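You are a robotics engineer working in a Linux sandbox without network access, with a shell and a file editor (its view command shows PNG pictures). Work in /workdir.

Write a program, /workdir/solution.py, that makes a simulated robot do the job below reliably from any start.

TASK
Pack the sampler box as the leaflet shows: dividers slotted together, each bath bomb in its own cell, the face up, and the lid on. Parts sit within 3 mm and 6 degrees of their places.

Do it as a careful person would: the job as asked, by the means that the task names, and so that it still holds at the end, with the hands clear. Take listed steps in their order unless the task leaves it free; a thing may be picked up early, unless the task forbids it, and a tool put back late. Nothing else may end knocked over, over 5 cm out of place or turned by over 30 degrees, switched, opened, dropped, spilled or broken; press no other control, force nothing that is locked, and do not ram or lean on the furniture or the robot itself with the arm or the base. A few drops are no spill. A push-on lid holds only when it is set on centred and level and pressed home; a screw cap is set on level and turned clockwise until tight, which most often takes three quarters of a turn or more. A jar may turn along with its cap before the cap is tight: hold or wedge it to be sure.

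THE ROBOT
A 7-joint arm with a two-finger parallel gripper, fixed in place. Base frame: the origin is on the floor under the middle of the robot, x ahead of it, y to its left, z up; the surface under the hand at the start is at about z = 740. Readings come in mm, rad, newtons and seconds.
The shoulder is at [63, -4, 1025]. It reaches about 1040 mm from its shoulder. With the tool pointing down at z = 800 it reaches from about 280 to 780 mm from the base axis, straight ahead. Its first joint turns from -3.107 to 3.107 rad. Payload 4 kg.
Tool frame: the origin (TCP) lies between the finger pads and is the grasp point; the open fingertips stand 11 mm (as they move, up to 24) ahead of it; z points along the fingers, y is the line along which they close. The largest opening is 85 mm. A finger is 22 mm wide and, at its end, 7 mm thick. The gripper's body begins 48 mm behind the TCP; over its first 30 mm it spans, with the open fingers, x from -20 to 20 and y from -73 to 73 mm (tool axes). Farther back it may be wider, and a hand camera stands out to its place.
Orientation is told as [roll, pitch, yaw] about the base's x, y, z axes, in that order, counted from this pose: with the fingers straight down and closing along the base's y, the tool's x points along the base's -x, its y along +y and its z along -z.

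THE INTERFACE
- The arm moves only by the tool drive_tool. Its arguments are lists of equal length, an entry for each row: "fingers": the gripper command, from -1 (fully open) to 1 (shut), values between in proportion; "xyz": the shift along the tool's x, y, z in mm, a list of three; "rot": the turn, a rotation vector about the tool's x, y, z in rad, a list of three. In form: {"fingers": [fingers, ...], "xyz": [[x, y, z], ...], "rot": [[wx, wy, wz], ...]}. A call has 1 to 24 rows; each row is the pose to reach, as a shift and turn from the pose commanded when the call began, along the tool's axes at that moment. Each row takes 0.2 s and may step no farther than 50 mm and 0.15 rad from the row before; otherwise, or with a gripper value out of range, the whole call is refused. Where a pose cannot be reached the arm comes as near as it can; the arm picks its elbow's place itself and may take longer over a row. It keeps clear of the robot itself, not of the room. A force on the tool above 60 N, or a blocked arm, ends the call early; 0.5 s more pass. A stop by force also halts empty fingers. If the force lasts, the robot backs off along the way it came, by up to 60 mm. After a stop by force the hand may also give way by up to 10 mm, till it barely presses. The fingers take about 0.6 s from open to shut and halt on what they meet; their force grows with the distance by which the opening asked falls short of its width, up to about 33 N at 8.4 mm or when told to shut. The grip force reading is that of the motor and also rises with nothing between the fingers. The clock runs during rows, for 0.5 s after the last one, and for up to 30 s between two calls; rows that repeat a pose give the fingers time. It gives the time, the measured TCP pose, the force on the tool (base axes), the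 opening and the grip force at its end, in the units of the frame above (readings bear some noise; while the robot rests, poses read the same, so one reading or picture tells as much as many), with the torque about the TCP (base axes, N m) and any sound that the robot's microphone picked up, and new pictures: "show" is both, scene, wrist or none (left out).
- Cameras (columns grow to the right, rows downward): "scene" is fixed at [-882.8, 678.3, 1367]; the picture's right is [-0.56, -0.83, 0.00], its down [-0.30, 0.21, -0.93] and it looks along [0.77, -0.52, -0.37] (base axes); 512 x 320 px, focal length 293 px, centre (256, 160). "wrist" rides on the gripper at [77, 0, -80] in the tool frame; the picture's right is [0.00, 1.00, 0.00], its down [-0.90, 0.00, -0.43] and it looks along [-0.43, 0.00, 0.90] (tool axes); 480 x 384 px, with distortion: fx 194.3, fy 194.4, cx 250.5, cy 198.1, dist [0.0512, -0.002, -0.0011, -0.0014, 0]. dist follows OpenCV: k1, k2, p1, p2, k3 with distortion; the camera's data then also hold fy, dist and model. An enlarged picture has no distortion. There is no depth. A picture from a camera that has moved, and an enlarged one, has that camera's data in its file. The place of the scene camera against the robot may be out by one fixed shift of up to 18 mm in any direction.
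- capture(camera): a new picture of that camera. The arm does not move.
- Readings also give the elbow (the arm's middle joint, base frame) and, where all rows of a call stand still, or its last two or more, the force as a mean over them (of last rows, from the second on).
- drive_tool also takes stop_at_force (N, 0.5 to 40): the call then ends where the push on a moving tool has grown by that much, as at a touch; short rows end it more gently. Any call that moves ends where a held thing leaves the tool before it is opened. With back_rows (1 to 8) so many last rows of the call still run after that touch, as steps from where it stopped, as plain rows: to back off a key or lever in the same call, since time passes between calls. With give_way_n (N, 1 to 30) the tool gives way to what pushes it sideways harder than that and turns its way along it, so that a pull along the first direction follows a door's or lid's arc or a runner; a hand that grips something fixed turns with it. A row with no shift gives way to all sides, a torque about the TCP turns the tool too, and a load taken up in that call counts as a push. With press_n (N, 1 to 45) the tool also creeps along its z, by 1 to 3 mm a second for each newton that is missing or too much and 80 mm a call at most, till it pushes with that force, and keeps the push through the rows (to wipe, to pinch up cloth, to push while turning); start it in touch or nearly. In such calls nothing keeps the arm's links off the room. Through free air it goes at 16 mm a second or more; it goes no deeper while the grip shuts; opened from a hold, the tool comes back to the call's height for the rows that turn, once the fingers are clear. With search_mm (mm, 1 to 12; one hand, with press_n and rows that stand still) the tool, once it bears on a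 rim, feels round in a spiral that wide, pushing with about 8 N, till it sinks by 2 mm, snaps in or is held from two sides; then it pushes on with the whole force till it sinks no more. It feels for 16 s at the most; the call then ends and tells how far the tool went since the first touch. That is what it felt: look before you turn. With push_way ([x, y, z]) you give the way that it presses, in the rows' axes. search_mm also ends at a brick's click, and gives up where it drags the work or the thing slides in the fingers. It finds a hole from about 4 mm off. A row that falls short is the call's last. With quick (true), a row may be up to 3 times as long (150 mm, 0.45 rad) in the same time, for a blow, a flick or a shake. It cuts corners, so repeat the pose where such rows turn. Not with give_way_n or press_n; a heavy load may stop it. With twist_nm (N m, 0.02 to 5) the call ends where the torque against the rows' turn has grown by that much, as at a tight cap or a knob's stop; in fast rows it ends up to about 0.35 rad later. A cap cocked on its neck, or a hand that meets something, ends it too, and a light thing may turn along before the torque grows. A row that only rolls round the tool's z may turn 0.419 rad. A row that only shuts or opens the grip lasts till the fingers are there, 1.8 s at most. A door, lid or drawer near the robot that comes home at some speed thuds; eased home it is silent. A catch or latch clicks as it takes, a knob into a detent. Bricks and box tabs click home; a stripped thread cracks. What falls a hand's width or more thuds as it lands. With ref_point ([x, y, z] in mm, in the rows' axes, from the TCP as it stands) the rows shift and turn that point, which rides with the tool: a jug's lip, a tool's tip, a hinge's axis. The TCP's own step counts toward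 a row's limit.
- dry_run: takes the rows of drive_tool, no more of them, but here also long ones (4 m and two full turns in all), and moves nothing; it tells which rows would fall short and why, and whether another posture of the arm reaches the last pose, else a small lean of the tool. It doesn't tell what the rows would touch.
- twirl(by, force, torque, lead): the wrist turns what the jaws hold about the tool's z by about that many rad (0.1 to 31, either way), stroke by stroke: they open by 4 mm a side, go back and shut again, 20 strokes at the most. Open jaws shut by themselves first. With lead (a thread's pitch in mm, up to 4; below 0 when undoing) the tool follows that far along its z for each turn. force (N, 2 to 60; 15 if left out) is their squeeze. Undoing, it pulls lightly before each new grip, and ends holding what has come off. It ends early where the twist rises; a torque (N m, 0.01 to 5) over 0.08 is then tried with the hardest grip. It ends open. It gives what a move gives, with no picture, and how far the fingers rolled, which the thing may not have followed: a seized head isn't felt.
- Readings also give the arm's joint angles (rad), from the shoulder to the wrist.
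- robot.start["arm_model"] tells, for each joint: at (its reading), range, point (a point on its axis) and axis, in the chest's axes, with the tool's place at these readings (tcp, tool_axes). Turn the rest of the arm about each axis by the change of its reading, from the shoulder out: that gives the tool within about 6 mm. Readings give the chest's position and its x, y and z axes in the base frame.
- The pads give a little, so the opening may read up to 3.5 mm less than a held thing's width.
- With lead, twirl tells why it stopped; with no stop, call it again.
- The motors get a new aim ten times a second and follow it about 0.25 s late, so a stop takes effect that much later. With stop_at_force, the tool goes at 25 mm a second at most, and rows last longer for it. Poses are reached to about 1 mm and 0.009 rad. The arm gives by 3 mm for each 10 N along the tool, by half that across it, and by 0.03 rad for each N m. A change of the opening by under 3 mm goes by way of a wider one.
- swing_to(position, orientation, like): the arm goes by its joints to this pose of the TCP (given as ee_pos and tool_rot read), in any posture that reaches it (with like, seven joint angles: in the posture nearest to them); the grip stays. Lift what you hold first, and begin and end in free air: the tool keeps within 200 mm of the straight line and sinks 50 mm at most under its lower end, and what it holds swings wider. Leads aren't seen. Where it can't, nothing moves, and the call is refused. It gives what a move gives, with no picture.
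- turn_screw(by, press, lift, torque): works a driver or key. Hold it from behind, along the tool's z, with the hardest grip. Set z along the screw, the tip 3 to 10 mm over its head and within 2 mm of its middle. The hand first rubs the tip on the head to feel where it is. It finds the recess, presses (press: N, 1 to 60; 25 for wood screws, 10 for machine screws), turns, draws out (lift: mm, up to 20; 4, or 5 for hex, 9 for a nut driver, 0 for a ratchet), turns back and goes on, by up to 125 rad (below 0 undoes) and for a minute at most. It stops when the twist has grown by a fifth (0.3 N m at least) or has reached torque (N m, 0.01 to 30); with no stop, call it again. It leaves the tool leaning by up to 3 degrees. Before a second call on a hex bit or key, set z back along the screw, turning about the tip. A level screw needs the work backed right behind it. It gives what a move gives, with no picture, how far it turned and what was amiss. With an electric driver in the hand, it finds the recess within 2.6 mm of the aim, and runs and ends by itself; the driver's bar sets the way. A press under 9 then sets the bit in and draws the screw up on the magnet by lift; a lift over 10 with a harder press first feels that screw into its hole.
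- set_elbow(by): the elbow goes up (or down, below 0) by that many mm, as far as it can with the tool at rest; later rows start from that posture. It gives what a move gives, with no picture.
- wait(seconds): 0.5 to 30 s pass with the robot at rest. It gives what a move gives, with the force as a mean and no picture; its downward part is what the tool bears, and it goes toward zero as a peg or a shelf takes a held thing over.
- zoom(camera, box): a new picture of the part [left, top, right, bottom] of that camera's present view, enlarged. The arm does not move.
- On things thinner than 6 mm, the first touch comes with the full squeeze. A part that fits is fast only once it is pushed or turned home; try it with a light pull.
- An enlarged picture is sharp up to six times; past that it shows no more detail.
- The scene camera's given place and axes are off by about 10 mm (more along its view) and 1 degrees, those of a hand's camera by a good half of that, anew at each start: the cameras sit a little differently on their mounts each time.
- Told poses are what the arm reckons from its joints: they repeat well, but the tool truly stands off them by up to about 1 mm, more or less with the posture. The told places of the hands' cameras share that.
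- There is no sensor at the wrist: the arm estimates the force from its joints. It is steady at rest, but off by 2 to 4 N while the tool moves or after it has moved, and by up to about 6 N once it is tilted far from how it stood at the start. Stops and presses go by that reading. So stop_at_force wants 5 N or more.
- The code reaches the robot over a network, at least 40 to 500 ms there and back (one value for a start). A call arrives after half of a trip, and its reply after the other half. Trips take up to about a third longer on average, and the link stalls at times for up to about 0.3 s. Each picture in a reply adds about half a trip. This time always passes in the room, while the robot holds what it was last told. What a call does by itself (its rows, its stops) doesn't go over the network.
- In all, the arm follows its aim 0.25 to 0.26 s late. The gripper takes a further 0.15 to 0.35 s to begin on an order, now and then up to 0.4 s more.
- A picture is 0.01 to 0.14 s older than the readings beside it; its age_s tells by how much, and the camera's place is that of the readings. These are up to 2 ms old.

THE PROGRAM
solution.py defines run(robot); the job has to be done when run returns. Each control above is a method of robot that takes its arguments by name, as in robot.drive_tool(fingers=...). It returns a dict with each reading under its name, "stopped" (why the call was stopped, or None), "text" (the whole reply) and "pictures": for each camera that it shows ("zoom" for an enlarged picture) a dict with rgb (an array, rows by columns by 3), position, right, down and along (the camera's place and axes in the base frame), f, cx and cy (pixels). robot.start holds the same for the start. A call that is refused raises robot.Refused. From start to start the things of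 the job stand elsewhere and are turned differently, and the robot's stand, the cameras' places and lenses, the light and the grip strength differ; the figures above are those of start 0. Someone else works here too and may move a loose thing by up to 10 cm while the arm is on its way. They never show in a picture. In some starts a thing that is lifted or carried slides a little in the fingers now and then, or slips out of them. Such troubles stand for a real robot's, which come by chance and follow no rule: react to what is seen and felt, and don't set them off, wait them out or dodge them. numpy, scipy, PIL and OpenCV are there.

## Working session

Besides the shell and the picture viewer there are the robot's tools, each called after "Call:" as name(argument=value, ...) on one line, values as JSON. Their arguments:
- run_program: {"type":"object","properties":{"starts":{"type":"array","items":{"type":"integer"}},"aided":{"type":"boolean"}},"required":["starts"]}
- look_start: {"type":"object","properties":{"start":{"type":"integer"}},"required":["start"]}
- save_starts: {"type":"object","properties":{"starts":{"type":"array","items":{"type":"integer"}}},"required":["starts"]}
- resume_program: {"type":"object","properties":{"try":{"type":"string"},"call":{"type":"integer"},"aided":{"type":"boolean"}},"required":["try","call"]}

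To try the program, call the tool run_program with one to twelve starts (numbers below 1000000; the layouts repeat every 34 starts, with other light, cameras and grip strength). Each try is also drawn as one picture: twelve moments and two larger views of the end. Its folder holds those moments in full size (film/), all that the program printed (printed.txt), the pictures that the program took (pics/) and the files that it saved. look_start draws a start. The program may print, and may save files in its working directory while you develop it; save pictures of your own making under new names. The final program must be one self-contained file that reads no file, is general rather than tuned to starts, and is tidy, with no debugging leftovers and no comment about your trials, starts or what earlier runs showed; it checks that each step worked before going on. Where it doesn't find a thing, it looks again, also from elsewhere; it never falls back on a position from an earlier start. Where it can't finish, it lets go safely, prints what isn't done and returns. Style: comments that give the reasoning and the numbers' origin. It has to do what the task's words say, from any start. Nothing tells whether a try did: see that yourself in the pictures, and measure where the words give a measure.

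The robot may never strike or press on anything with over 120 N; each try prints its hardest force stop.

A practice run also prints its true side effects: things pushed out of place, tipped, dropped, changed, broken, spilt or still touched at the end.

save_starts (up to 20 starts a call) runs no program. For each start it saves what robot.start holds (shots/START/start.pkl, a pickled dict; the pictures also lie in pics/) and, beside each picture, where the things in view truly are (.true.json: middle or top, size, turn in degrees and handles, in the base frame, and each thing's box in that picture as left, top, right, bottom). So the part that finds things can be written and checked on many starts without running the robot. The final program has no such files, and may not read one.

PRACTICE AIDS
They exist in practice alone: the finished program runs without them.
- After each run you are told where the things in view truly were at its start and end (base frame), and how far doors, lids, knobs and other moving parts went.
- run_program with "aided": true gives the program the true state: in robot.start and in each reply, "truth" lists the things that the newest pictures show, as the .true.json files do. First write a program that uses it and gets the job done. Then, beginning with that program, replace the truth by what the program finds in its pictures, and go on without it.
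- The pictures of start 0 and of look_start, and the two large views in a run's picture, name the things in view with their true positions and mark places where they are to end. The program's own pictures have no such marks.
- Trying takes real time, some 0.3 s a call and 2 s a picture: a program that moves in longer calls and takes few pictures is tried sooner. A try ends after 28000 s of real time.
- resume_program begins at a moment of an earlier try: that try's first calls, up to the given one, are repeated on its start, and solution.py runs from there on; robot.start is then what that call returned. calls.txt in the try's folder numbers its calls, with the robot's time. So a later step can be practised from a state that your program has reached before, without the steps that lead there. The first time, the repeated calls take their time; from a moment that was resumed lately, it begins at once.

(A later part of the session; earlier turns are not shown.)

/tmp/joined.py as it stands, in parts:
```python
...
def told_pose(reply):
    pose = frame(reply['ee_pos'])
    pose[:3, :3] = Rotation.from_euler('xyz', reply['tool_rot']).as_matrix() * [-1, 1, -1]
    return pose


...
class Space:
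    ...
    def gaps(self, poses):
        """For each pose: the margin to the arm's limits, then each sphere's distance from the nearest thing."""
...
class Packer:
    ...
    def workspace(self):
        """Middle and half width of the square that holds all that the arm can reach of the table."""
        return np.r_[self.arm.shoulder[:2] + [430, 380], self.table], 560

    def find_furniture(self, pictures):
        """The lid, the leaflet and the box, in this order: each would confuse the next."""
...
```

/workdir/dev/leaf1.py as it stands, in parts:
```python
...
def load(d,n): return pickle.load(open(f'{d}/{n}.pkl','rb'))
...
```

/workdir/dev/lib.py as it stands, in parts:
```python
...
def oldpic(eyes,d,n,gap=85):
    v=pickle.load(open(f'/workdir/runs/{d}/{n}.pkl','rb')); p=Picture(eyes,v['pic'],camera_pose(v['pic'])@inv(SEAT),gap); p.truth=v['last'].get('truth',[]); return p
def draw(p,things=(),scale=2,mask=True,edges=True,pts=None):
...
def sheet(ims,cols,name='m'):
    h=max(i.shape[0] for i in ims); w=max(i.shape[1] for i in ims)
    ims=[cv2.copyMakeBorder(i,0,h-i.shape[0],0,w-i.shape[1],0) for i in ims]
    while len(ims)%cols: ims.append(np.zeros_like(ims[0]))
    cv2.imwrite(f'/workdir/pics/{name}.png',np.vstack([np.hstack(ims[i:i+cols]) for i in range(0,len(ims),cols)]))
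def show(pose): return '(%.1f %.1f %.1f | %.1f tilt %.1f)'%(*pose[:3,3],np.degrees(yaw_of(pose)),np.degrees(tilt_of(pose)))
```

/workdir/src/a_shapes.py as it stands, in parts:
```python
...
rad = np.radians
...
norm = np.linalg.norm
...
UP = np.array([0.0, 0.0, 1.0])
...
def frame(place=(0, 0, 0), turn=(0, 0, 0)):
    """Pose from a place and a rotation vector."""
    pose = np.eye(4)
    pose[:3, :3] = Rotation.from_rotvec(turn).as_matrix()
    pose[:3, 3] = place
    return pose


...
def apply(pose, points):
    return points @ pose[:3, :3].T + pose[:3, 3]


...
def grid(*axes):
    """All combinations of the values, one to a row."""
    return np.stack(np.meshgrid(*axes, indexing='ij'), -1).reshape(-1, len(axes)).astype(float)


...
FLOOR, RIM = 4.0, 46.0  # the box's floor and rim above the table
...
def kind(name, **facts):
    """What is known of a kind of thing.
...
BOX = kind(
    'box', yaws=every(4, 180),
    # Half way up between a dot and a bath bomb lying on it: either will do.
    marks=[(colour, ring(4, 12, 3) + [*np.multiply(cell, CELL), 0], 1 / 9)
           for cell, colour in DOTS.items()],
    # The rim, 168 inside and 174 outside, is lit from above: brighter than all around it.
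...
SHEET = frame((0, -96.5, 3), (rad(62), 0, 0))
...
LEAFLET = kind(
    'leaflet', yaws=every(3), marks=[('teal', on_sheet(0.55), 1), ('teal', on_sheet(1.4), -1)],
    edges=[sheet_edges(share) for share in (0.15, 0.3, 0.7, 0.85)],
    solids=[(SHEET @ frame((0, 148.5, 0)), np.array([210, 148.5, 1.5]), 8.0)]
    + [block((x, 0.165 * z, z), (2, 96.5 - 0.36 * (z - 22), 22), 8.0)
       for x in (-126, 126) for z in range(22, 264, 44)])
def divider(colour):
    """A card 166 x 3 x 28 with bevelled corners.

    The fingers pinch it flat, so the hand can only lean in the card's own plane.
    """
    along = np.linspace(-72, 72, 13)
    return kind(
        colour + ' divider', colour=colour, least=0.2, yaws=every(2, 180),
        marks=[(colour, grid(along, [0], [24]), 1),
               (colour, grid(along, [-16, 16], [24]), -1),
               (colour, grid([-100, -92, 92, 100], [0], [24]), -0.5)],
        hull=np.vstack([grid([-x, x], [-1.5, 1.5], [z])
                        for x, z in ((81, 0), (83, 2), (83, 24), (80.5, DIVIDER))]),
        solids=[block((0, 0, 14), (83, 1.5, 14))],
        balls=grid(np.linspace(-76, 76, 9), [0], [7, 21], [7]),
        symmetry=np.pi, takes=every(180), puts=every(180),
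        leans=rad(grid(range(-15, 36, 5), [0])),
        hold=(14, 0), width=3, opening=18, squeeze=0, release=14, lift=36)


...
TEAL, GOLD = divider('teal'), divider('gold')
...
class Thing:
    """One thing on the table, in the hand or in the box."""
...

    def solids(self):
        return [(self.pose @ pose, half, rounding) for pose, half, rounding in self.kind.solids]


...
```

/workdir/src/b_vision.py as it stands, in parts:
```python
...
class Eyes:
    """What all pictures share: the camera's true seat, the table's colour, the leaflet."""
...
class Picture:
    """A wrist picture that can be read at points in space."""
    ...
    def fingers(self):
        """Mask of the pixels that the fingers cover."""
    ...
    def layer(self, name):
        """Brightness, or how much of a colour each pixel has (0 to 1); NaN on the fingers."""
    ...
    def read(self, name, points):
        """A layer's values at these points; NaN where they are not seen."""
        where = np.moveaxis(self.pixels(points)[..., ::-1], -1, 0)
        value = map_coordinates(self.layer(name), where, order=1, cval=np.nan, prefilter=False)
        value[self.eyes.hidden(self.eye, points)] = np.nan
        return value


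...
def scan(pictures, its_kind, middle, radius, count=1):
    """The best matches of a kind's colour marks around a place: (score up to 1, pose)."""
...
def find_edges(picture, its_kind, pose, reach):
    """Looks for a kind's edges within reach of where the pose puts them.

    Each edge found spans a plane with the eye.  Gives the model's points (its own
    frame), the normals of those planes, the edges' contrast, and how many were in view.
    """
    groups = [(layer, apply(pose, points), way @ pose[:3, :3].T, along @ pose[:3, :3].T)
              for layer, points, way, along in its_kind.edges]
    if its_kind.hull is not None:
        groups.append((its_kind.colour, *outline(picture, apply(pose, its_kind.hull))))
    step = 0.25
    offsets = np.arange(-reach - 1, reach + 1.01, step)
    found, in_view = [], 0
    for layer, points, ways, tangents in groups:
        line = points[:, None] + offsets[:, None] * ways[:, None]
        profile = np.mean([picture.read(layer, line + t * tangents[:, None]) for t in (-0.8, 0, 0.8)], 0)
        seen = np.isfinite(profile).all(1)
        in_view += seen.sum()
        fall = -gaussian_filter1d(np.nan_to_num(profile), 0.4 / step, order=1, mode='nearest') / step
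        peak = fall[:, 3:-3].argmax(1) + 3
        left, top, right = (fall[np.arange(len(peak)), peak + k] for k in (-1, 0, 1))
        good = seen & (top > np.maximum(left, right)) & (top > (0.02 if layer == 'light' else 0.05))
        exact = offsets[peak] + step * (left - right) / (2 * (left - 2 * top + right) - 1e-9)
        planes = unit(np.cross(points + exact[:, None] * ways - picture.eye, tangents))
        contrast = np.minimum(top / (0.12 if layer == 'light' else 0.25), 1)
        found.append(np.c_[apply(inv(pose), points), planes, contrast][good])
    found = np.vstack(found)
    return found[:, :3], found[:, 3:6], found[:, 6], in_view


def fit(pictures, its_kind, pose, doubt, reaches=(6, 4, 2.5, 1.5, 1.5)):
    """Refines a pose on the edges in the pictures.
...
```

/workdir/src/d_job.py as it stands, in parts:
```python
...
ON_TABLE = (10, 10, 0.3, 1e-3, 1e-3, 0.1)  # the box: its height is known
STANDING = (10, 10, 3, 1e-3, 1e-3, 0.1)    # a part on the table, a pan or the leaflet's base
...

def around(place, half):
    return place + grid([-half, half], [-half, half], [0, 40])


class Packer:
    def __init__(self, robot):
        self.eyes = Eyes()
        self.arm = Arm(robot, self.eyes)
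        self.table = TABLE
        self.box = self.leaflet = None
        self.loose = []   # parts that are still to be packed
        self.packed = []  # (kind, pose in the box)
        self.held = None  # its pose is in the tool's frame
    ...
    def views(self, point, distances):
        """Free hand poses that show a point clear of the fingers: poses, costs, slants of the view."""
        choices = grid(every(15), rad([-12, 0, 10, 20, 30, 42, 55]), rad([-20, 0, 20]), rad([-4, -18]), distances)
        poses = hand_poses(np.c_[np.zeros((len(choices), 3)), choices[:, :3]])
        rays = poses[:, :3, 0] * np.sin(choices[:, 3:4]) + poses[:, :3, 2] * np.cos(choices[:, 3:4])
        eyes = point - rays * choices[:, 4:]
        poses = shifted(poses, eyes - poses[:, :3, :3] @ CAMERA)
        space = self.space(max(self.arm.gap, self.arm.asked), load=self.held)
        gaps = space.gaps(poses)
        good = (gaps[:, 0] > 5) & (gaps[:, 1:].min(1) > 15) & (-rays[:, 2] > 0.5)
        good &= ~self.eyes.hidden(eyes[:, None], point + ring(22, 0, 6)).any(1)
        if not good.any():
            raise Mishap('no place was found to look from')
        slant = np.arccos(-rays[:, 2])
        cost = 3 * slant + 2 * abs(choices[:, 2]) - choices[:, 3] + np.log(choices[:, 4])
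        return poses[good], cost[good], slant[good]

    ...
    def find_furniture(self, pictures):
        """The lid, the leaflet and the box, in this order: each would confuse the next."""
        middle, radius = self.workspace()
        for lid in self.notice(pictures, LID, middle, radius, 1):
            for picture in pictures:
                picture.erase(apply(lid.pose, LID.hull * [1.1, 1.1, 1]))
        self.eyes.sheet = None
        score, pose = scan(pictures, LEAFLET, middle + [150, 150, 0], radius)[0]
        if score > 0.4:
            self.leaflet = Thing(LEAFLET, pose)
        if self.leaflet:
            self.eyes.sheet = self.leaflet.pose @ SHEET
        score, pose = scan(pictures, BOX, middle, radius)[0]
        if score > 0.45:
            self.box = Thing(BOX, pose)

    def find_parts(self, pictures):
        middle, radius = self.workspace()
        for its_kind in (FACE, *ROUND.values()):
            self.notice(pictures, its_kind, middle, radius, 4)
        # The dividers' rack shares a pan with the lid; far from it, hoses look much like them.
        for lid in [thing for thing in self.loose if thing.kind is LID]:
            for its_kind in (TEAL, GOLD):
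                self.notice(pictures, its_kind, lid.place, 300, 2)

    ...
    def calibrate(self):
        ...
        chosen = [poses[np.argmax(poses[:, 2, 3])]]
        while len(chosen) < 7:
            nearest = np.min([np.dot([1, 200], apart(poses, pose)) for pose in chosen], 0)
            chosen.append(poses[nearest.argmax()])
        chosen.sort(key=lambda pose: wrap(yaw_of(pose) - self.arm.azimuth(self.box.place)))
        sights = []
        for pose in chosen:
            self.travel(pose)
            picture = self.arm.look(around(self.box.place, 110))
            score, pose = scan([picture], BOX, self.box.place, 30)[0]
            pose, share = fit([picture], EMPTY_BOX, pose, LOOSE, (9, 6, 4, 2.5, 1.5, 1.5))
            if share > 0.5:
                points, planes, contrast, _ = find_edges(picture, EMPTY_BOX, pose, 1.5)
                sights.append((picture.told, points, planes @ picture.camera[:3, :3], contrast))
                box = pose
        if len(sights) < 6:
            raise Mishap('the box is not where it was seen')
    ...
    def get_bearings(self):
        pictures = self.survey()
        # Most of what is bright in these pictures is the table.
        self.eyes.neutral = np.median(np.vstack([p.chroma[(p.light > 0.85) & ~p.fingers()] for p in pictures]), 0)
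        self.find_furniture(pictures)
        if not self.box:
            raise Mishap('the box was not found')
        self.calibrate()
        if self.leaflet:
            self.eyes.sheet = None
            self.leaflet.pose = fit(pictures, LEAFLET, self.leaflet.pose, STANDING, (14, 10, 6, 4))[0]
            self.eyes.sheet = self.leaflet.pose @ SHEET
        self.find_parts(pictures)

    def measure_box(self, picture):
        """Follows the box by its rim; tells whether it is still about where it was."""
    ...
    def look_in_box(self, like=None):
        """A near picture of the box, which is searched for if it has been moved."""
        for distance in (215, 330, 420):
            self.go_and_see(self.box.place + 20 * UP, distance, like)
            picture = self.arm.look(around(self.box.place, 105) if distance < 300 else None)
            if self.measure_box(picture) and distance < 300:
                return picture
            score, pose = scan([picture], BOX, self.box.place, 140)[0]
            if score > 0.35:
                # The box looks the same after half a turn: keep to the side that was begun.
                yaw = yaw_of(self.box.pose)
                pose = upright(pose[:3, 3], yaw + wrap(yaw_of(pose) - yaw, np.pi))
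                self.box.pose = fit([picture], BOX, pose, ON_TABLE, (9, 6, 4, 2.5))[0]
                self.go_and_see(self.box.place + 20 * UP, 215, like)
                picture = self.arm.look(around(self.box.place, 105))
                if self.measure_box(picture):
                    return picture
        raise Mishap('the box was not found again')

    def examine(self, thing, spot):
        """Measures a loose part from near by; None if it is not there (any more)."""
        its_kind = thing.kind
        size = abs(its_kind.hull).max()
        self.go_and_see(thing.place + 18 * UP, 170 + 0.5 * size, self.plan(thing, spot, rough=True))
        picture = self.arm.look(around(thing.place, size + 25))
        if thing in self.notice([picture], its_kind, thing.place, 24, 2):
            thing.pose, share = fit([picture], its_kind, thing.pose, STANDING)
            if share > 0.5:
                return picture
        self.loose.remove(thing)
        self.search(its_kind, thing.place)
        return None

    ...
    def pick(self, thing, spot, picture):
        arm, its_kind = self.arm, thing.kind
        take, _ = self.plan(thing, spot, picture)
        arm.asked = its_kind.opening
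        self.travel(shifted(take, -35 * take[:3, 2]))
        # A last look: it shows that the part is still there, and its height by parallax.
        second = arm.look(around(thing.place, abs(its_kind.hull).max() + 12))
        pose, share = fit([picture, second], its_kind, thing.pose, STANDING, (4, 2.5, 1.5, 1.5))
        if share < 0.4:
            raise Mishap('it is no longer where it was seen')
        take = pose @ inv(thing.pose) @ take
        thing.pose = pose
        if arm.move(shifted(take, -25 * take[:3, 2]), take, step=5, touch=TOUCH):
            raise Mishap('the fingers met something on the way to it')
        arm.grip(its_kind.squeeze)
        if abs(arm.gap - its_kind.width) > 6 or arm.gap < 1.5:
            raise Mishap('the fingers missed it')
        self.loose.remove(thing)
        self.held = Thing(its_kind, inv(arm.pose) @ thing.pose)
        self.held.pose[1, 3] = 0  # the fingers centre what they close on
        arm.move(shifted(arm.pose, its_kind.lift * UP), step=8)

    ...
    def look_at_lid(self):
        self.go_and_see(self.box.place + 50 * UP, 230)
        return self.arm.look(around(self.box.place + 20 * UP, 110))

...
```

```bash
        for _ in range(TRIES):
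            try:
                action(*arguments)
                return True
            except Mishap as mishap:
                print(f'{name}: {mishap}')
            try:
                self.recover()
            except Mishap as mishap:
                print(f'{name}: {mishap}')
        return False


def run(robot):
    packer = Packer(robot)
    if not packer.attempt('getting the bearings', packer.get_bearings):
        print('Not done: nothing is packed.')
        return
    for done, (its_kind, spot) in enumerate(STEPS):
        if not packer.attempt(its_kind.name, packer.pack, its_kind, spot):
            print('Not done:', ', '.join(k.name for k, _ in STEPS[done:]))
            return
    print('The box is packed.')
E
python3 - <<'E'
s=open('/workdir/src/a_shapes.py').read()
s=s.replace("colour + ' divider', colour=colour,","colour + ' divider', colour=colour, least=0.2,").replace("colour + ' bath bomb', colour=colour,","colour + ' bath bomb', colour=colour, least=0.48,").replace("'face bath bomb', colour='gold',","'face bath bomb', colour='gold', least=0.42,").replace("'lid', colour='teal',","'lid', colour='teal', least=0.5,")
s=s.replace("""    yaws      the turns""","""    least     the score of those marks from which it counts as found
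    yaws      the turns""")
open('/workdir/src/a_shapes.py','w').write(s)
E
cat > dev/hook.py <<'E'


# ======== dev hook ========
import pickle, time as _time, traceback
def _show(pose): return '(%.1f %.1f %.1f|%.1f t%.1f)'%(*pose[:3,3],np.degrees(yaw_of(pose)),np.degrees(tilt_of(pose)))
class _Rec:
    def __init__(s,r):
        s._r=r; s.start=r.start; s.Refused=r.Refused; s.n=0; s.log=[('start',{},r.start)]; s.truth=r.start.get('truth',[]); s.clock=0
    def __getattr__(s,name):
        def call(**kw):
            s.n+=1
            r=getattr(s._r,name)(**kw); s.log.append((name,kw,r)); s.clock=r.get('clock',s.clock)
            if r.get('pictures'): s.truth=r.get('truth',[])
            snd=[(k,v) for k,v in r.items() if 'sound' in k or 'hear' in k or 'reach' in k]
            if r.get('stopped') or snd: print('      [%d] %s'%(s.n,(r.get('stopped') or '')[:60]),snd or '',r.get('ee_pos'),r.get('force'),r.get('finger_gap'))
            return r
        return call
_R=None
_NAMES={'box':'sampler box','lid':'sampler lid','face':'mini face bath bomb','leaflet':'sampler leaflet'}
def _true(k,pose):
    n=_NAMES.get(k.name.split()[0],'card divider' if 'divider' in k.name else 'mini bath bomb')
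    T=[t for t in _R.truth if t['name']==n]
    if not T: return ''
    c=apply(pose,UP*{'sampler box':23,'sampler lid':21.5,'card divider':14,'mini bath bomb':18}.get(n,10.5)); t=min(T,key=lambda t:norm(c-t['centre']))
    return 'err %s yaw %s tilt %s'%((c-t['centre']).round(1),t.get('yaw'),t.get('tilt'))
_fit=fit
def fit(pictures,k,pose,doubt,*a):
    p,sh=_fit(pictures,k,pose,doubt,*a)
    if VERBOSE: print('    [%d] %s fit %s %s moved %s share %.2f %s'%(_R.n,traceback.extract_stack()[-2].name,k.name,_show(p),(inv(pose)@p)[:3,3].round(1),sh,_true(k,p)))
    return p,sh
def _wrap(cls,name,after):
    f=getattr(cls,name)
    def g(s,*a,**k):
        r=f(s,*a,**k); after(s,r,*a); return r
    setattr(cls,name,g)
def _hand(T): return '(%.0f %.0f %.0f h%.0f p%.0f r%.0f)'%(*T[:3,3],*np.degrees(Rotation.from_matrix(T[:3,:3]*[1,-1,-1]).as_euler('ZYX')*[1,-1,1]))
_wrap(Packer,'get_bearings',lambda s,r:print('bearings t=%.0f mount'%_R.clock,s.eyes.mount[:3,3].round(1),'box',_show(s.box.pose),'leaflet',s.leaflet and _show(s.leaflet.pose),[(t.kind.name[:4],round(t.score,2),*t.place[:2].round().astype(int).tolist()) for t in s.loose]))
_wrap(Packer,'pick',lambda s,r,*a:print('  [%d] picked'%_R.n,s.held.kind.name,_hand(s.arm.pose),'gap',s.arm.gap,'q3 %.2f'%s.arm.reply['joint angles'][2]))
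_wrap(Packer,'put',lambda s,r,*a:print('  [%d] put'%_R.n,_hand(s.arm.pose),'q3 %.2f'%s.arm.reply['joint angles'][2]))
_wrap(Packer,'press',lambda s,r,*a:print('  pressed %.1f'%r))
_wrap(Packer,'pack',lambda s,r,*a:print('[%d] t=%.0f PACKED'%(_R.n,_R.clock),a[0].name))
_run=run
def run(robot):
    global _R
    _R=_Rec(robot); t0=_time.process_time()
    try: _run(_R)
    except Exception: print(traceback.format_exc()[-1500:])
    print('calls',_R.n,'pictures',sum(1 for l in _R.log if l[2].get('pictures')),'clock',_R.clock,'cpu %.0f'%(_time.process_time()-t0))
    for l in _R.log:
        for p in (l[2].get('pictures') or {}).values():
            if l[0]!='start' : p['rgb']=cv2.imencode('.png',p['rgb'])[1]
    pickle.dump(_R.log,open('log.pkl','wb'))
E
cat > dev/mk.sh <<'E'
#!/bin/bash
# usage: mk.sh [extra python]  -> solution.py with the dev hook
cd /workdir; cat src/[a-e]_*.py dev/hook.py > solution.py; echo "VERBOSE=True" >> solution.py; [ -n "$1" ] && echo "$1" >> solution.py; python3 -m py_compile solution.py && wc -l solution.py
E
chmod +x dev/mk.sh; dev/mk.sh; python3 - <<'E'
exec(open('/workdir/dev/lib.py').read())
class R: 
    start=pickle.load(open('/workdir/shots/5/start.pkl','rb'))
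for s in (5,9,17,19):
    pk=Packer(R); E=pk.eyes; P=[oldpic(E,f'006_start{s}',f's{k}') for k in range(3)]
    E.neutral = np.median(np.vstack([p.chroma[(p.light > 0.85) & ~p.fingers()] for p in P]), 0)
    pk.find_furniture(P); E.sheet=None; l=fit(P, LEAFLET, pk.leaflet.pose, STANDING, (14, 10, 6, 4)); print(show(pk.leaflet.pose),show(l[0]),l[1]); pk.leaflet.pose=l[0]; E.sheet=l[0]@SHEET
    pk.find_parts(P); print(s,show(pk.box.pose),[(t.kind.name[:4],round(t.score,2),*t.place[:2].round().astype(int).tolist()) for t in pk.loose])
    t0=time.time(); v=pk.views(pk.box.place,[215,340]); print(len(v[0]),time.time()-t0)
    used=[]
    for k,spot in STEPS:
        th=[t for t in pk.loose if t.kind is k][0]; t0=time.time()
        try: take,turn=pk.plan(th,spot); print('  ',k.name,np.degrees(Rotation.from_matrix(take[:3,:3]*[1,-1,-1]).as_euler('ZYX')*[1,-1,1]).round(),round(time.time()-t0,2),end=';')
        except Mishap as m: print('  ',k.name,m,end=';')
        pk.loose.remove(th); pk.packed.append((k,spot))
    print()
E
```

```text
1236 solution.py
(735.9 466.9 740.0 | -48.0 tilt 0.0) (737.2 469.9 735.7 | -48.7 tilt 0.0) 0.21428571428571427
5 (435.9 220.9 740.0 | 48.0 tilt 0.0) [('lid', 0.98, 745, 137), ('face', 0.67, 178, 359), ('pink', 0.91, 463, 395), ('pink', 0.82, 244, 398), ('blue', 0.93, 481, 617), ('blue', 0.92, 580, 383), ('blue', 0.53, 445, 920), ('gree', 0.88, 82, 578), ('gree', 0.86, 535, 431), ('purp', 0.98, 169, 629), ('purp', 0.98, 298, 269), ('teal', 0.56, 607, -34), ('teal', 0.43, 625, -7), ('gold', 0.42, 670, 38), ('gold', 0.35, 646, 20)]
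1015 0.17386841773986816
   teal divider [-40.  -0.   0.] 0.05;   teal divider [-40.  -0.   0.] 0.05;   gold divider [-40.  -0.   0.] 0.05;   gold divider [-40.  -0.   0.] 0.05;   pink bath bomb [45. -0.  0.] 0.12;   blue bath bomb [45.  6.  0.] 0.12;   green bath bomb [90. -0.  0.] 0.12;   purple bath bomb [75. -0.  0.] 0.12;   face bath bomb [30. -0.  0.] 0.12;   purple bath bomb [90. -0.  0.] 0.12;   green bath bomb [15. -0.  0.] 0.12;   blue bath bomb [30. -0.  0.] 0.12;   pink bath bomb [60. -0.  0.] 0.13;   lid [ 6. -0.  0.] 0.11;Traceback (most recent call last):
  File "<stdin>", line 7, in <module>
AttributeError: 'NoneType' object has no attribute 'pose'
```

```bash
cd /workdir; wc -l src/*; python3 - <<'E'
exec(open('/workdir/dev/lib.py').read())
class R: 
    start=pickle.load(open('/workdir/shots/5/start.pkl','rb'))
ims=[]
for s in (5,9,17,19):
    pk=Packer(R); E=pk.eyes; P=[oldpic(E,f'006_start{s}',f's{k}') for k in range(3)]
    E.neutral = np.median(np.vstack([p.chroma[(p.light > 0.85) & ~p.fingers()] for p in P]), 0)
    pk.find_furniture(P); E.sheet=None; m,r=pk.workspace()
    for PP in (P,P[:1],P[1:2]): print(s,[(round(a,2),show(b)) for a,b in scan(PP,LEAFLET,m+[150,150,0],r,1)])
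    ims.append(cv2.cvtColor((np.nan_to_num(P[0].layer('teal'))*255).astype(np.uint8),cv2.COLOR_GRAY2BGR)[:240])
sheet(ims,2)
E
```

```text
  321 src/a_shapes.py
  227 src/b_vision.py
  202 src/c_arm.py
  433 src/d_job.py
 1183 total
5 [(1.0, '(735.9 466.9 740.0 | -48.0 tilt 0.0)')]
5 [(1.0, '(738.9 463.9 740.0 | -51.0 tilt 0.0)')]
5 [(1.0, '(729.9 472.9 740.0 | -48.0 tilt 0.0)')]
9 [(0.38, '(702.9 520.9 740.0 | 45.0 tilt 0.0)')]
9 [(0.98, '(702.9 523.9 740.0 | 45.0 tilt 0.0)')]
9 [(0.17, '(696.9 526.9 740.0 | 45.0 tilt 0.0)')]
17 [(0.83, '(738.9 682.9 740.0 | -42.0 tilt 0.0)')]
17 [(0.5, '(732.9 673.9 740.0 | -39.0 tilt 0.0)')]
17 [(0.83, '(732.9 685.9 740.0 | -42.0 tilt 0.0)')]
19 [(0.44, '(696.9 469.9 740.0 | 48.0 tilt 0.0)')]
19 [(0.97, '(696.9 469.9 740.0 | 48.0 tilt 0.0)')]
19 [(0.35, '(573.9 160.9 740.0 | -39.0 tilt 0.0)')]
```

View /workdir/pics/m.png

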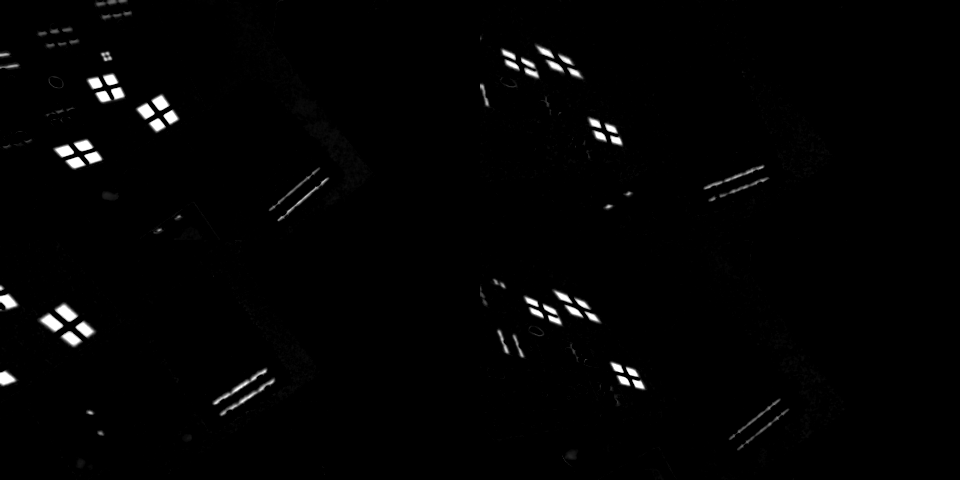

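```bash
cd /workdir; python3 - <<'E'
s=open('src/d_job.py').read()
a=s.index("        self.eyes.sheet = None\n        score, pose = scan(pictures, LEAFLET"); b=s.index("        score, pose = scan(pictures, BOX, middle")
s=s[:a]+"        self.find_leaflet(pictures)\n"+s[b:]
s=s.replace('''    def find_parts(self, pictures):''','''    def find_leaflet(self, pictures):
        middle, radius = self.workspace()
        self.eyes.sheet = None
        # Picture by picture, since some show it from behind.
        matches = [scan([picture], LEAFLET, middle + [150, 150, 0], radius)[0] for picture in pictures]
        score, pose = max(matches, key=lambda match: match[0])
        if score > 0.55:
            showing = [picture for picture, match in zip(pictures, matches) if match[0] > 0.8 * score]
            self.leaflet = Thing(LEAFLET, fit(showing, LEAFLET, pose, ON_TABLE, (14, 10, 6, 4))[0])
        if self.leaflet:
            self.eyes.sheet = self.leaflet.pose @ SHEET

    def find_parts(self, pictures):''')
a=s.index("        if self.leaflet:\n            self.eyes.sheet = None\n            self.leaflet.pose"); b=s.index("        self.find_parts(pictures)\n\n    def measure_box")
s=s[:a]+"        self.find_leaflet(pictures)\n"+s[b:]
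open('src/d_job.py','w').write(s)
s=open('src/b_vision.py').read()
s=s.replace('''    step = 0.25
    offsets = np.arange(-reach - 1, reach + 1.01, step)
''','''    # Edges are as soft as the pixels are large, or about 1 mm at the best.
    soft = max(1.0, 1.2 * norm(pose[:3, 3] - picture.eye) / picture.data['f'])
    step = soft / 4
    offsets = np.arange(-int(reach / step) - 4, int(reach / step) + 5) * step
''').replace("0.4 / step, order=1, mode='nearest') / step","1.6, order=1, mode='nearest') * 4")
open('src/b_vision.py','w').write(s)
E
dev/mk.sh
```

```text
1242 solution.py
```

Call:
run_program(starts=[5], aided=true)

```text
start 5: the program ran to its end; ended at 137 s after 68 calls; force stops 0; side effects: lower divider is still touched; picture: runs/012_start5/film.png
truly, at the start (base frame, mm): sampler box middle [438.0, 228.0, 763.0], turned 46.0 degrees; card divider middle [614.0, -31.0, 758.0], turned -40.0 degrees; card divider middle [635.0, -6.0, 758.0], turned -40.0 degrees; card divider middle [656.0, 19.0, 758.0], turned -40.0 degrees; card divider middle [677.0, 45.0, 758.0], turned -40.0 degrees; mini bath bomb middle [470.0, 404.0, 758.0], turned 98.0 degrees; mini bath bomb middle [486.0, 631.0, 758.0], turned -14.0 degrees; mini bath bomb middle [541.0, 440.0, 758.0], turned 144.0 degrees; mini bath bomb middle [301.0, 272.0, 758.0], turned 143.0 degrees; mini face bath bomb middle [179.0, 365.0, 751.0], turned -13.0 degrees; mini bath bomb middle [165.0, 641.0, 758.0], turned 24.0 degrees; mini bath bomb middle [80.0, 590.0, 758.0], turned -113.0 degrees; mini bath bomb middle [591.0, 395.0, 758.0], turned 52.0 degrees; mini bath bomb middle [243.0, 409.0, 762.0], turned 144.0 degrees; sampler lid middle [755.0, 140.0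, 765.0], turned -40.0 degrees; divider pan middle [707.0, 82.0, 747.0], turned -40.0 degrees
truly, at the end (base frame, mm): sampler box middle [438.0, 228.0, 763.0], turned 46.0 degrees; card divider middle [614.0, -31.0, 758.0], turned -40.0 degrees; card divider middle [409.0, 239.0, 827.0], turned 46.0 degrees; card divider middle [656.0, 19.0, 758.0], turned -40.0 degrees; card divider middle [677.0, 45.0, 758.0], turned -40.0 degrees; mini bath bomb middle [470.0, 404.0, 758.0], turned 98.0 degrees; mini bath bomb middle [486.0, 631.0, 758.0], turned -14.0 degrees; mini bath bomb middle [541.0, 440.0, 758.0], turned 144.0 degrees; mini bath bomb middle [301.0, 272.0, 758.0], turned 143.0 degrees; mini face bath bomb middle [179.0, 365.0, 751.0], turned -13.0 degrees; mini bath bomb middle [165.0, 641.0, 758.0], turned 24.0 degrees; mini bath bomb middle [80.0, 590.0, 758.0], turned -113.0 degrees; mini bath bomb middle [591.0, 395.0, 758.0], turned 52.0 degrees; mini bath bomb middle [243.0, 409.0, 762.0], turned 144.0 degrees; sampler lid middle [755.0, 140.0, 765.0], turned -40.0 degrees; bath bomb pan middle [296.0, 487.0, 745.0], turned -45.0 degrees
ed in row 5: the force on the tool changed by as much a  [418.8, 248.6, 821.1] [-1.2, -2.4, 1.2] 2.9
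teal divider: it does not go in
    [45] measure_held fit teal divider (437.9 229.2 805.0|-133.7 t0.1) moved [-0.  -0.1 -0.2] share 0.58 err [ 8.9  9.2 -2. ] yaw 46.0 tilt 2
    [45] measure_box fit box (438.3 229.0 739.7|45.8 t0.0) moved [-0.1  0.2 -0.1] share 1.00 err [ 0.3  1.  -0.3] yaw 46.0 tilt 0
      [47] stopped in row 7: the force on the tool changed by as much a  [419.1, 249.0, 815.9] [-1.5, -4.3, 0.3] 2.9
teal divider: it does not go in
    [50] measure_held fit teal divider (437.9 229.2 804.7|-134.1 t0.2) moved [-0.   0.1 -0.2] share 0.58 err [ 8.9  9.2 -3.3] yaw 46.0 tilt 5
    [50] measure_box fit box (438.3 228.9 739.8|45.9 t0.0) moved [-0.1 -0.1 -0.1] share 1.00 err [ 0.3  0.9 -0.2] yaw 46.0 tilt 0
      [52] stopped in row 8: the force on the tool changed by as much a  [418.7, 248.5, 814.0] [-1.9, -1.3, 0.1] 2.9
teal divider: it does not go in
    [55] measure_held fit teal divider (439.0 229.6 804.8|-133.9 t0.3) moved [-0.  -0.  -0.3] share 0.58 err [ 8.9  9.5 -4.2] yaw 46.0 tilt 7
    [55] measure_box fit box (438.3 228.9 739.7|45.9 t0.0) moved [-0.   0.  -0.1] share 1.00 err [ 0.3  0.9 -0.3] yaw 46.0 tilt 0
      [57] stopped in row 10: the force on the tool changed by as much   [418.4, 248.3, 808.1] [-0.5, -1.7, -1.5] 3.2
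teal divider: it does not go in
    [60] measure_held fit teal divider (438.2 228.3 805.1|-134.3 t0.3) moved [-0.  -0.2 -0.3] share 0.58 err [ 9.2  9.3 -4.9] yaw 45.0 tilt 11
    [60] measure_box fit box (438.2 229.1 739.6|45.9 t0.0) moved [ 0.1  0.2 -0.3] share 1.00 err [ 0.2  1.1 -0.4] yaw 46.0 tilt 0
      [62] stopped in row 12: the force on the tool changed by as much   [418.2, 248.7, 803.7] [-4.4, -0.8, 0.8] 3.2
teal divider: it does not go in
    [65] measure_held fit teal divider (438.2 228.9 805.7|-134.0 t0.1) moved [ 0.   0.1 -0.2] share 0.58 err [ 9.2  9.8 -5.3] yaw 45.0 tilt 13
    [65] measure_box fit box (438.1 228.9 739.6|45.9 t0.0) moved [-0.3 -0.1 -0.2] share 1.00 err [ 0.1  0.9 -0.4] yaw 46.0 tilt 0
      [67] stopped in row 12: the force on the tool changed by as much   [418.0, 248.5, 802.4] [-3.4, -2.7, 1.0] 3.2
teal divider: it does not go in
Not done: teal divider, teal divider, gold divider, gold divider, pink bath bomb, blue bath bomb, green bath bomb, purple bath bomb, face bath bomb, purple bath bomb, green bath bomb, blue bath bomb, pink bath bomb, lid
calls 68 pictures 21 clock 136.9 cpu 7
```

```bash
cd /workdir; head -30 runs/012_start5/printed.txt | cut -c1-260; cat >> dev/lib.py <<'E'
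def loadlog(d):
    L=pickle.load(open(f'/workdir/runs/{d}/log.pkl','rb'))
    for l in L[1:]:
        for p in (l[2].get('pictures') or {}).values(): p['rgb']=cv2.imdecode(p['rgb'],1)
    return L
def logpic(L,n,eyes):
    last=[l[2] for l in L[:n+1] if 'ee_pos' in l[2]][-1]; r=L[n][2]
    p=Picture(eyes,list(r['pictures'].values())[-1],told_pose(last),last['finger_gap']); p.truth=r.get('truth',[]); return p
E
cat > dev/lp.py <<'E'
import sys,pickle,cv2,numpy as np,glob
d=glob.glob(f'/workdir/runs/{sys.argv[1]}*')[0]; cols=int(sys.argv[2]); sc=float(sys.argv[3]); L=pickle.load(open(d+'/log.pkl','rb')); ims=[]
for n in sys.argv[4:]:
    n=int(n)
    while not L[n][2].get('pictures'): n-=1
    i=cv2.imdecode(list(L[n][2]['pictures'].values())[-1]['rgb'],1)[:,:,::-1].copy(); cv2.putText(i,str(n),(3,14),0,.5,(0,0,255),1); ims.append(i)
while len(ims)%cols: ims.append(np.zeros_like(ims[0]))
m=np.vstack([np.hstack(ims[i:i+cols]) for i in range(0,len(ims),cols)])
cv2.imwrite('/workdir/pics/m.png',cv2.resize(m,None,fx=sc,fy=sc,interpolation=cv2.INTER_CUBIC if sc>1 else cv2.INTER_AREA))
E
python3 dev/lp.py 012_start5 3 0.9 15 21 27 32 34 39
```

```text
    [12] find_leaflet fit leaflet (736.0 471.2 739.5|-49.1 t0.0) moved [-3.5 11.4 -0.5] share 0.35 
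    [15] calibrate fit box (438.5 238.4 732.2|45.4 t0.4) moved [-5.   4.  -7.8] share 0.91 err [ 0.5 10.2 -7.8] yaw 46.0 tilt 0
    [17] calibrate fit box (431.9 234.0 730.4|45.7 t0.4) moved [ 6.5 -4.8 -9.6] share 0.92 err [-5.9  6.  -9.6] yaw 46.0 tilt 0
    [19] calibrate fit box (427.8 233.5 735.9|45.5 t0.4) moved [-3.3  3.9 -4.1] share 0.92 err [-10.    5.4  -4.1] yaw 46.0 tilt 0
    [21] calibrate fit box (433.6 221.3 732.5|45.4 t0.4) moved [ 3.  -6.6 -7.5] share 0.89 err [-4.3 -6.6 -7.5] yaw 46.0 tilt 0
      [23]  [('out of reach, approached as far as the arm can', 'row 1')] [436.7, 222.2, 1008.6] [-2.6, -4.2, -0.4] 85.1
    [24] calibrate fit box (435.4 217.3 736.7|45.7 t0.6) moved [-2.8 -2.2 -3.3] share 0.92 err [ -2.6 -10.4  -3.3] yaw 46.0 tilt 0
      [26]  [('out of reach, approached as far as the arm can', 'row 1')] [521.7, 135.8, 829.1] [-1.4, 0.2, 1.2] 85.1
    [27] calibrate fit box (444.5 226.8 730.0|45.5 t0.5) moved [  1.6   6.6 -10. ] share 0.91 err [  6.3  -1.2 -10. ] yaw 46.0 tilt 0
    [29] calibrate fit box (450.4 227.1 736.1|45.8 t0.5) moved [-2.3 -5.9 -3.9] share 0.92 err [12.2 -0.9 -3.9] yaw 46.0 tilt 0
    [29] find_leaflet fit leaflet (743.1 481.0 740.1|-48.2 t0.1) moved [-5.2  6.3  0.2] share 0.56 
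bearings t=62 mount [-1.9 -5.4 -8.7] box (438.4 229.1 739.8|45.8 t0.0) leaflet (743.1 481.0 740.1|-48.2 t0.1) [('lid', 0.98, 748, 134), ('face', 0.79, 181, 365), ('pink', 0.91, 244, 407), ('pink', 0.88, 469, 404), ('blue', 0.94, 484, 629), ('blue', 0.92, 589, 
      [32]  [('out of reach, approached as far as the arm can', 'row 1')] [592.8, 35.6, 890.4] [-1.8, -4.1, 1.2] 85.1
    [33] examine fit teal divider (641.8 -11.5 742.3|140.7 t0.0) moved [-2.4 -0.2  0.4] share 0.85 err [ 6.8 -5.5 -1.7] yaw -40.0 tilt 0
    [35] pick fit teal divider (644.9 -14.0 743.1|140.7 t0.0) moved [-3.9 -0.   0.9] share 0.84 err [ 9.9 -8.  -0.9] yaw -40.0 tilt 0
  [38] picked teal divider (644 -14 817 h-40 p-0 r0) gap 2.9 q3 0.23
    [40] measure_held fit teal divider (437.5 229.2 806.1|-134.0 t0.2) moved [ 0.   0.  -0.3] share 0.67 err [ 8.5  9.2 -0.9] yaw 46.0 tilt 0
    [40] measure_box fit box (438.4 229.0 739.8|45.8 t0.0) moved [-0.1 -0.1 -0.1] share 1.00 err [ 0.4  1.  -0.2] yaw 46.0 tilt 0
      [42] stopped in row 5: the force on the tool changed by as much a  [418.8, 248.6, 821.1] [-1.2, -2.4, 1.2] 2.9
teal divider: it does not go in
    [45] measure_held fit teal divider (437.9 229.2 805.0|-133.7 t0.1) moved [-0.  -0.1 -0.2] share 0.58 err [ 8.9  9.2 -2. ] yaw 46.0 tilt 2
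    [45] measure_box fit box (438.3 229.0 739.7|45.8 t0.0) moved [-0.1  0.2 -0.1] share 1.00 err [ 0.3  1.  -0.3] yaw 46.0 tilt 0
      [47] stopped in row 7: the force on the tool changed by as much a  [419.1, 249.0, 815.9] [-1.5, -4.3, 0.3] 2.9
teal divider: it does not go in
    [50] measure_held fit teal divider (437.9 229.2 804.7|-134.1 t0.2) moved [-0.   0.1 -0.2] share 0.58 err [ 8.9  9.2 -3.3] yaw 46.0 tilt 5
    [50] measure_box fit box (438.3 228.9 739.8|45.9 t0.0) moved [-0.1 -0.1 -0.1] share 1.00 err [ 0.3  0.9 -0.2] yaw 46.0 tilt 0
      [52] stopped in row 8: the force on the tool changed by as much a  [418.7, 248.5, 814.0] [-1.9, -1.3, 0.1] 2.9
teal divider: it does not go in
    [55] measure_held fit teal divider (439.0 229.6 804.8|-133.9 t0.3) moved [-0.  -0.  -0.3] share 0.58 err [ 8.9  9.5 -4.2] yaw 46.0 tilt 7
    [55] measure_box fit box (438.3 228.9 739.7|45.9 t0.0) moved [-0.   0.  -0.1] share 1.00 err [ 0.3  0.9 -0.3] yaw 46.0 tilt 0
```

View /workdir/pics/m.png

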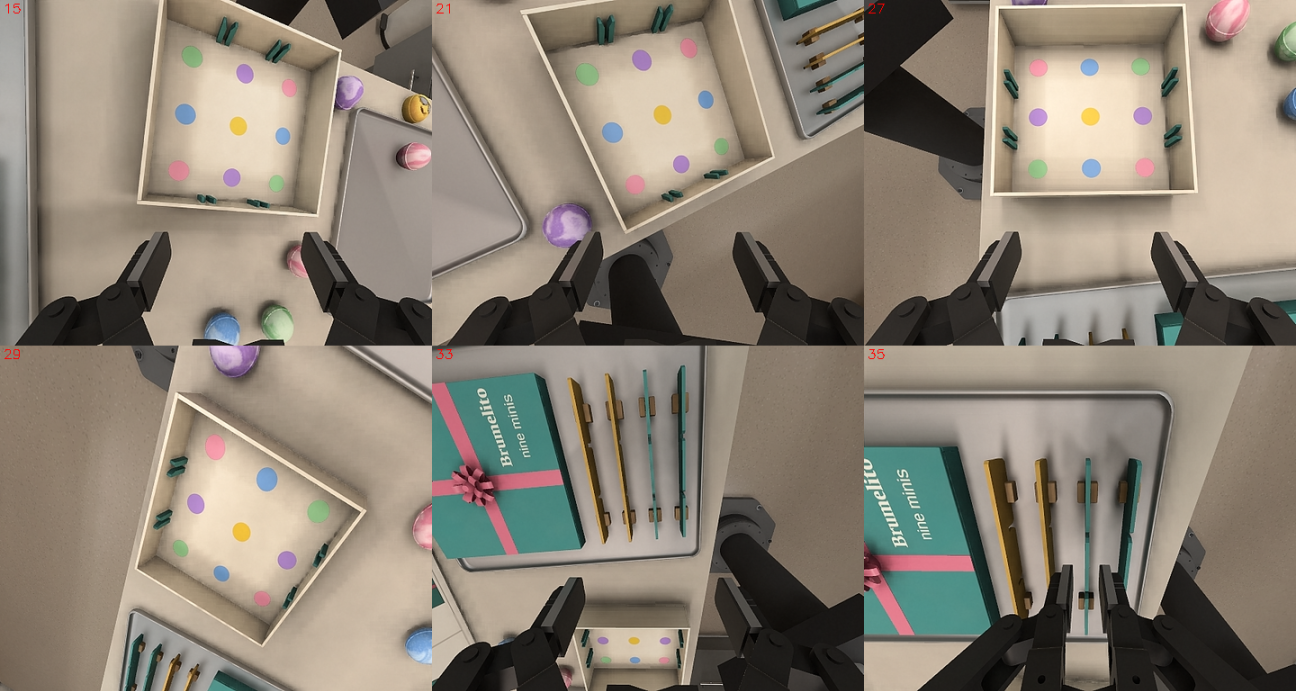

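```bash
cd /workdir; python3 - <<'E'
s=open('src/a_shapes.py').read()
s=s.replace("""    along = np.linspace(-72, 72, 13)
""","""    along = np.linspace(-70, 70, 13)
""").replace("""        marks=[(colour, grid(along, [0], [24]), 1),
               (colour, grid(along, [-16, 16], [24]), -1),
               (colour, grid([-100, -92, 92, 100], [0], [24]), -0.5)],""","""        marks=[(colour, grid(along, [0], [25]), 0.7),
               (colour, grid(along, [-16, 16], [25]), -1),
               (colour, grid([-80, -77, 77, 80], [0], [25]), 0.3),
               (colour, grid([-92, -89, -86, 86, 89, 92], [0], [25]), -0.4)],""")
s=s.replace("""    def solids(self):""","""    def bounds(self, margin):
        \"\"\"Corners of a cuboid around it, with a margin at the sides.\"\"\"
        x, y, z = self.kind.hull.max(0) if self.kind.hull is not None else (87, 87, RIM)
        return apply(self.pose, grid([-x - margin, x + margin], [-y - margin, y + margin], [0, z]))

    def solids(self):""")
open('src/a_shapes.py','w').write(s)
s=open('src/d_job.py').read()
a=s.index("def around("); b=s.index("class Packer")
s=s[:a]+s[b:]
s=s.replace("around(self.box.place, 110)","self.box.bounds(20)").replace("around(self.box.place, 105)","self.box.bounds(10)").replace("around(thing.place, size + 25)","thing.bounds(22)").replace("around(thing.place, abs(its_kind.hull).max() + 12)","thing.bounds(10)").replace("around(self.box.place + 20 * UP, 110)","self.box.bounds(18)")
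s=s.replace("rad([-4, -18])","rad([-8, -18])").replace("good = (gaps[:, 0] > 5)","good = (gaps[:, 0] > 12)")
open('src/d_job.py','w').write(s)
E
python3 - <<'E'
exec(open('/workdir/dev/lib.py').read())
L=loadlog('012_start5')
for n in (22,23,25,26,31,32): print(n,L[n][0],L[n][2].get('joint angles'),L[n][2].get('clock'),len(L[n][1].get('xyz',[])),np.round(L[n][1].get('xyz',[[0]])[:2],1).tolist(),L[n][1] if L[n][0]!='drive_tool' else '')
print(L[23][2]['text'])
class R:
    start=L[0][2]; Refused=Exception; n=0
    def __getattr__(s,name):
        def f(**k): s.n+=1; assert L[s.n][0]==name; return L[s.n][2]
        return f
E=Eyes(); E.neutral=np.array([.08,-.108]); E.mount=frame((-1.9,-5.4,-8.7),(.0068,-.0033,-.0087))
p=logpic(L,33,E); q=logpic(L,35,E); ims=[]
for k in (TEAL,GOLD):
  for sc,T in scan([p],k,np.array([640,0,742.]),60,2):
    T1,sh=fit([p],k,T,STANDING); T2,sh2=fit([p,q],k,T1,STANDING); print(round(sc,2),show(T),show(T1),sh,show(T2),sh2); ims.append((k,T2))
sheet([draw(p,ims),draw(q,ims)],2)
E
```

```text
22 drive_tool [0.182, 0.579, -0.719, 1.354, 0.408, 1.557, 0.143] 48.8 15 [[0.0, 0.0, -0.0], [12.8, 7.0, -8.2]] 
23 set_elbow [0.394, 0.504, -0.33, 1.365, 0.229, 1.503, 0.309] 50.5 0 [[0]] {'by': 200}
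25 drive_tool [-0.33, 1.025, -0.756, 1.346, 0.194, 1.241, 2.037] 55.3 19 [[0.0, 0.0, 0.0], [0.4, 7.3, 11.4]] 
26 set_elbow [0.012, 0.883, -0.054, 1.361, -0.361, 1.279, 2.471] 57.6 0 [[0]] {'by': 200}
31 drive_tool [0.545, 0.787, 0.881, 1.45, -0.632, 1.196, -0.36] 73.9 12 [[0.1, 9.6, 1.2], [1.5, 18.9, 3.3]] 
32 set_elbow [0.234, 0.674, 0.29, 1.428, -0.204, 1.068, -0.686] 76.0 0 [[0]] {'by': 200}
clock: 50.5
ee_pos: [436.7, 222.2, 1008.6]
tool_rot: [0.0, -0.213, -2.093]
force: [-2.6, -4.2, -0.4]
torque: [0.64, -0.51, 0.12]
finger_gap: 85.1
grip_force: 0.1
joint angles: [0.394, 0.504, -0.33, 1.365, 0.229, 1.503, 0.309]
elbow: [247.9, 72.1, 1394.0]
out of reach, approached as far as the arm can: row 1
chest position: [-0.1, -0.1, 1024.8]
chest axes: [[1.0, 0.0, 0.0], [0.0, 1.0, 0.0], [0.0, 0.0, 1.0]]
0.94 (613.0 -30.0 742.0 | 140.0 tilt 0.0) (614.0 -31.3 741.2 | 140.8 tilt 0.0) 0.8695652173913043 (613.5 -30.9 743.3 | 140.9 tilt 0.0) 0.8676470588235294
0.75 (637.0 -6.0 742.0 | 140.0 tilt 0.0) (634.9 -5.2 742.6 | 140.8 tilt 0.0) 1.0 (634.5 -5.1 743.6 | 140.9 tilt 0.0) 0.9833333333333333
0.98 (676.0 45.0 742.0 | 140.0 tilt 0.0) (677.6 46.5 740.8 | 140.9 tilt 0.0) 0.8529411764705882 (676.8 47.5 741.0 | 140.7 tilt 0.0) 0.8958333333333334
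0.85 (655.0 21.0 742.0 | 140.0 tilt 0.0) (657.3 20.5 739.3 | 140.8 tilt 0.0) 0.9130434782608695 (655.8 22.3 736.4 | 140.8 tilt 0.0) 0.8405797101449275
```

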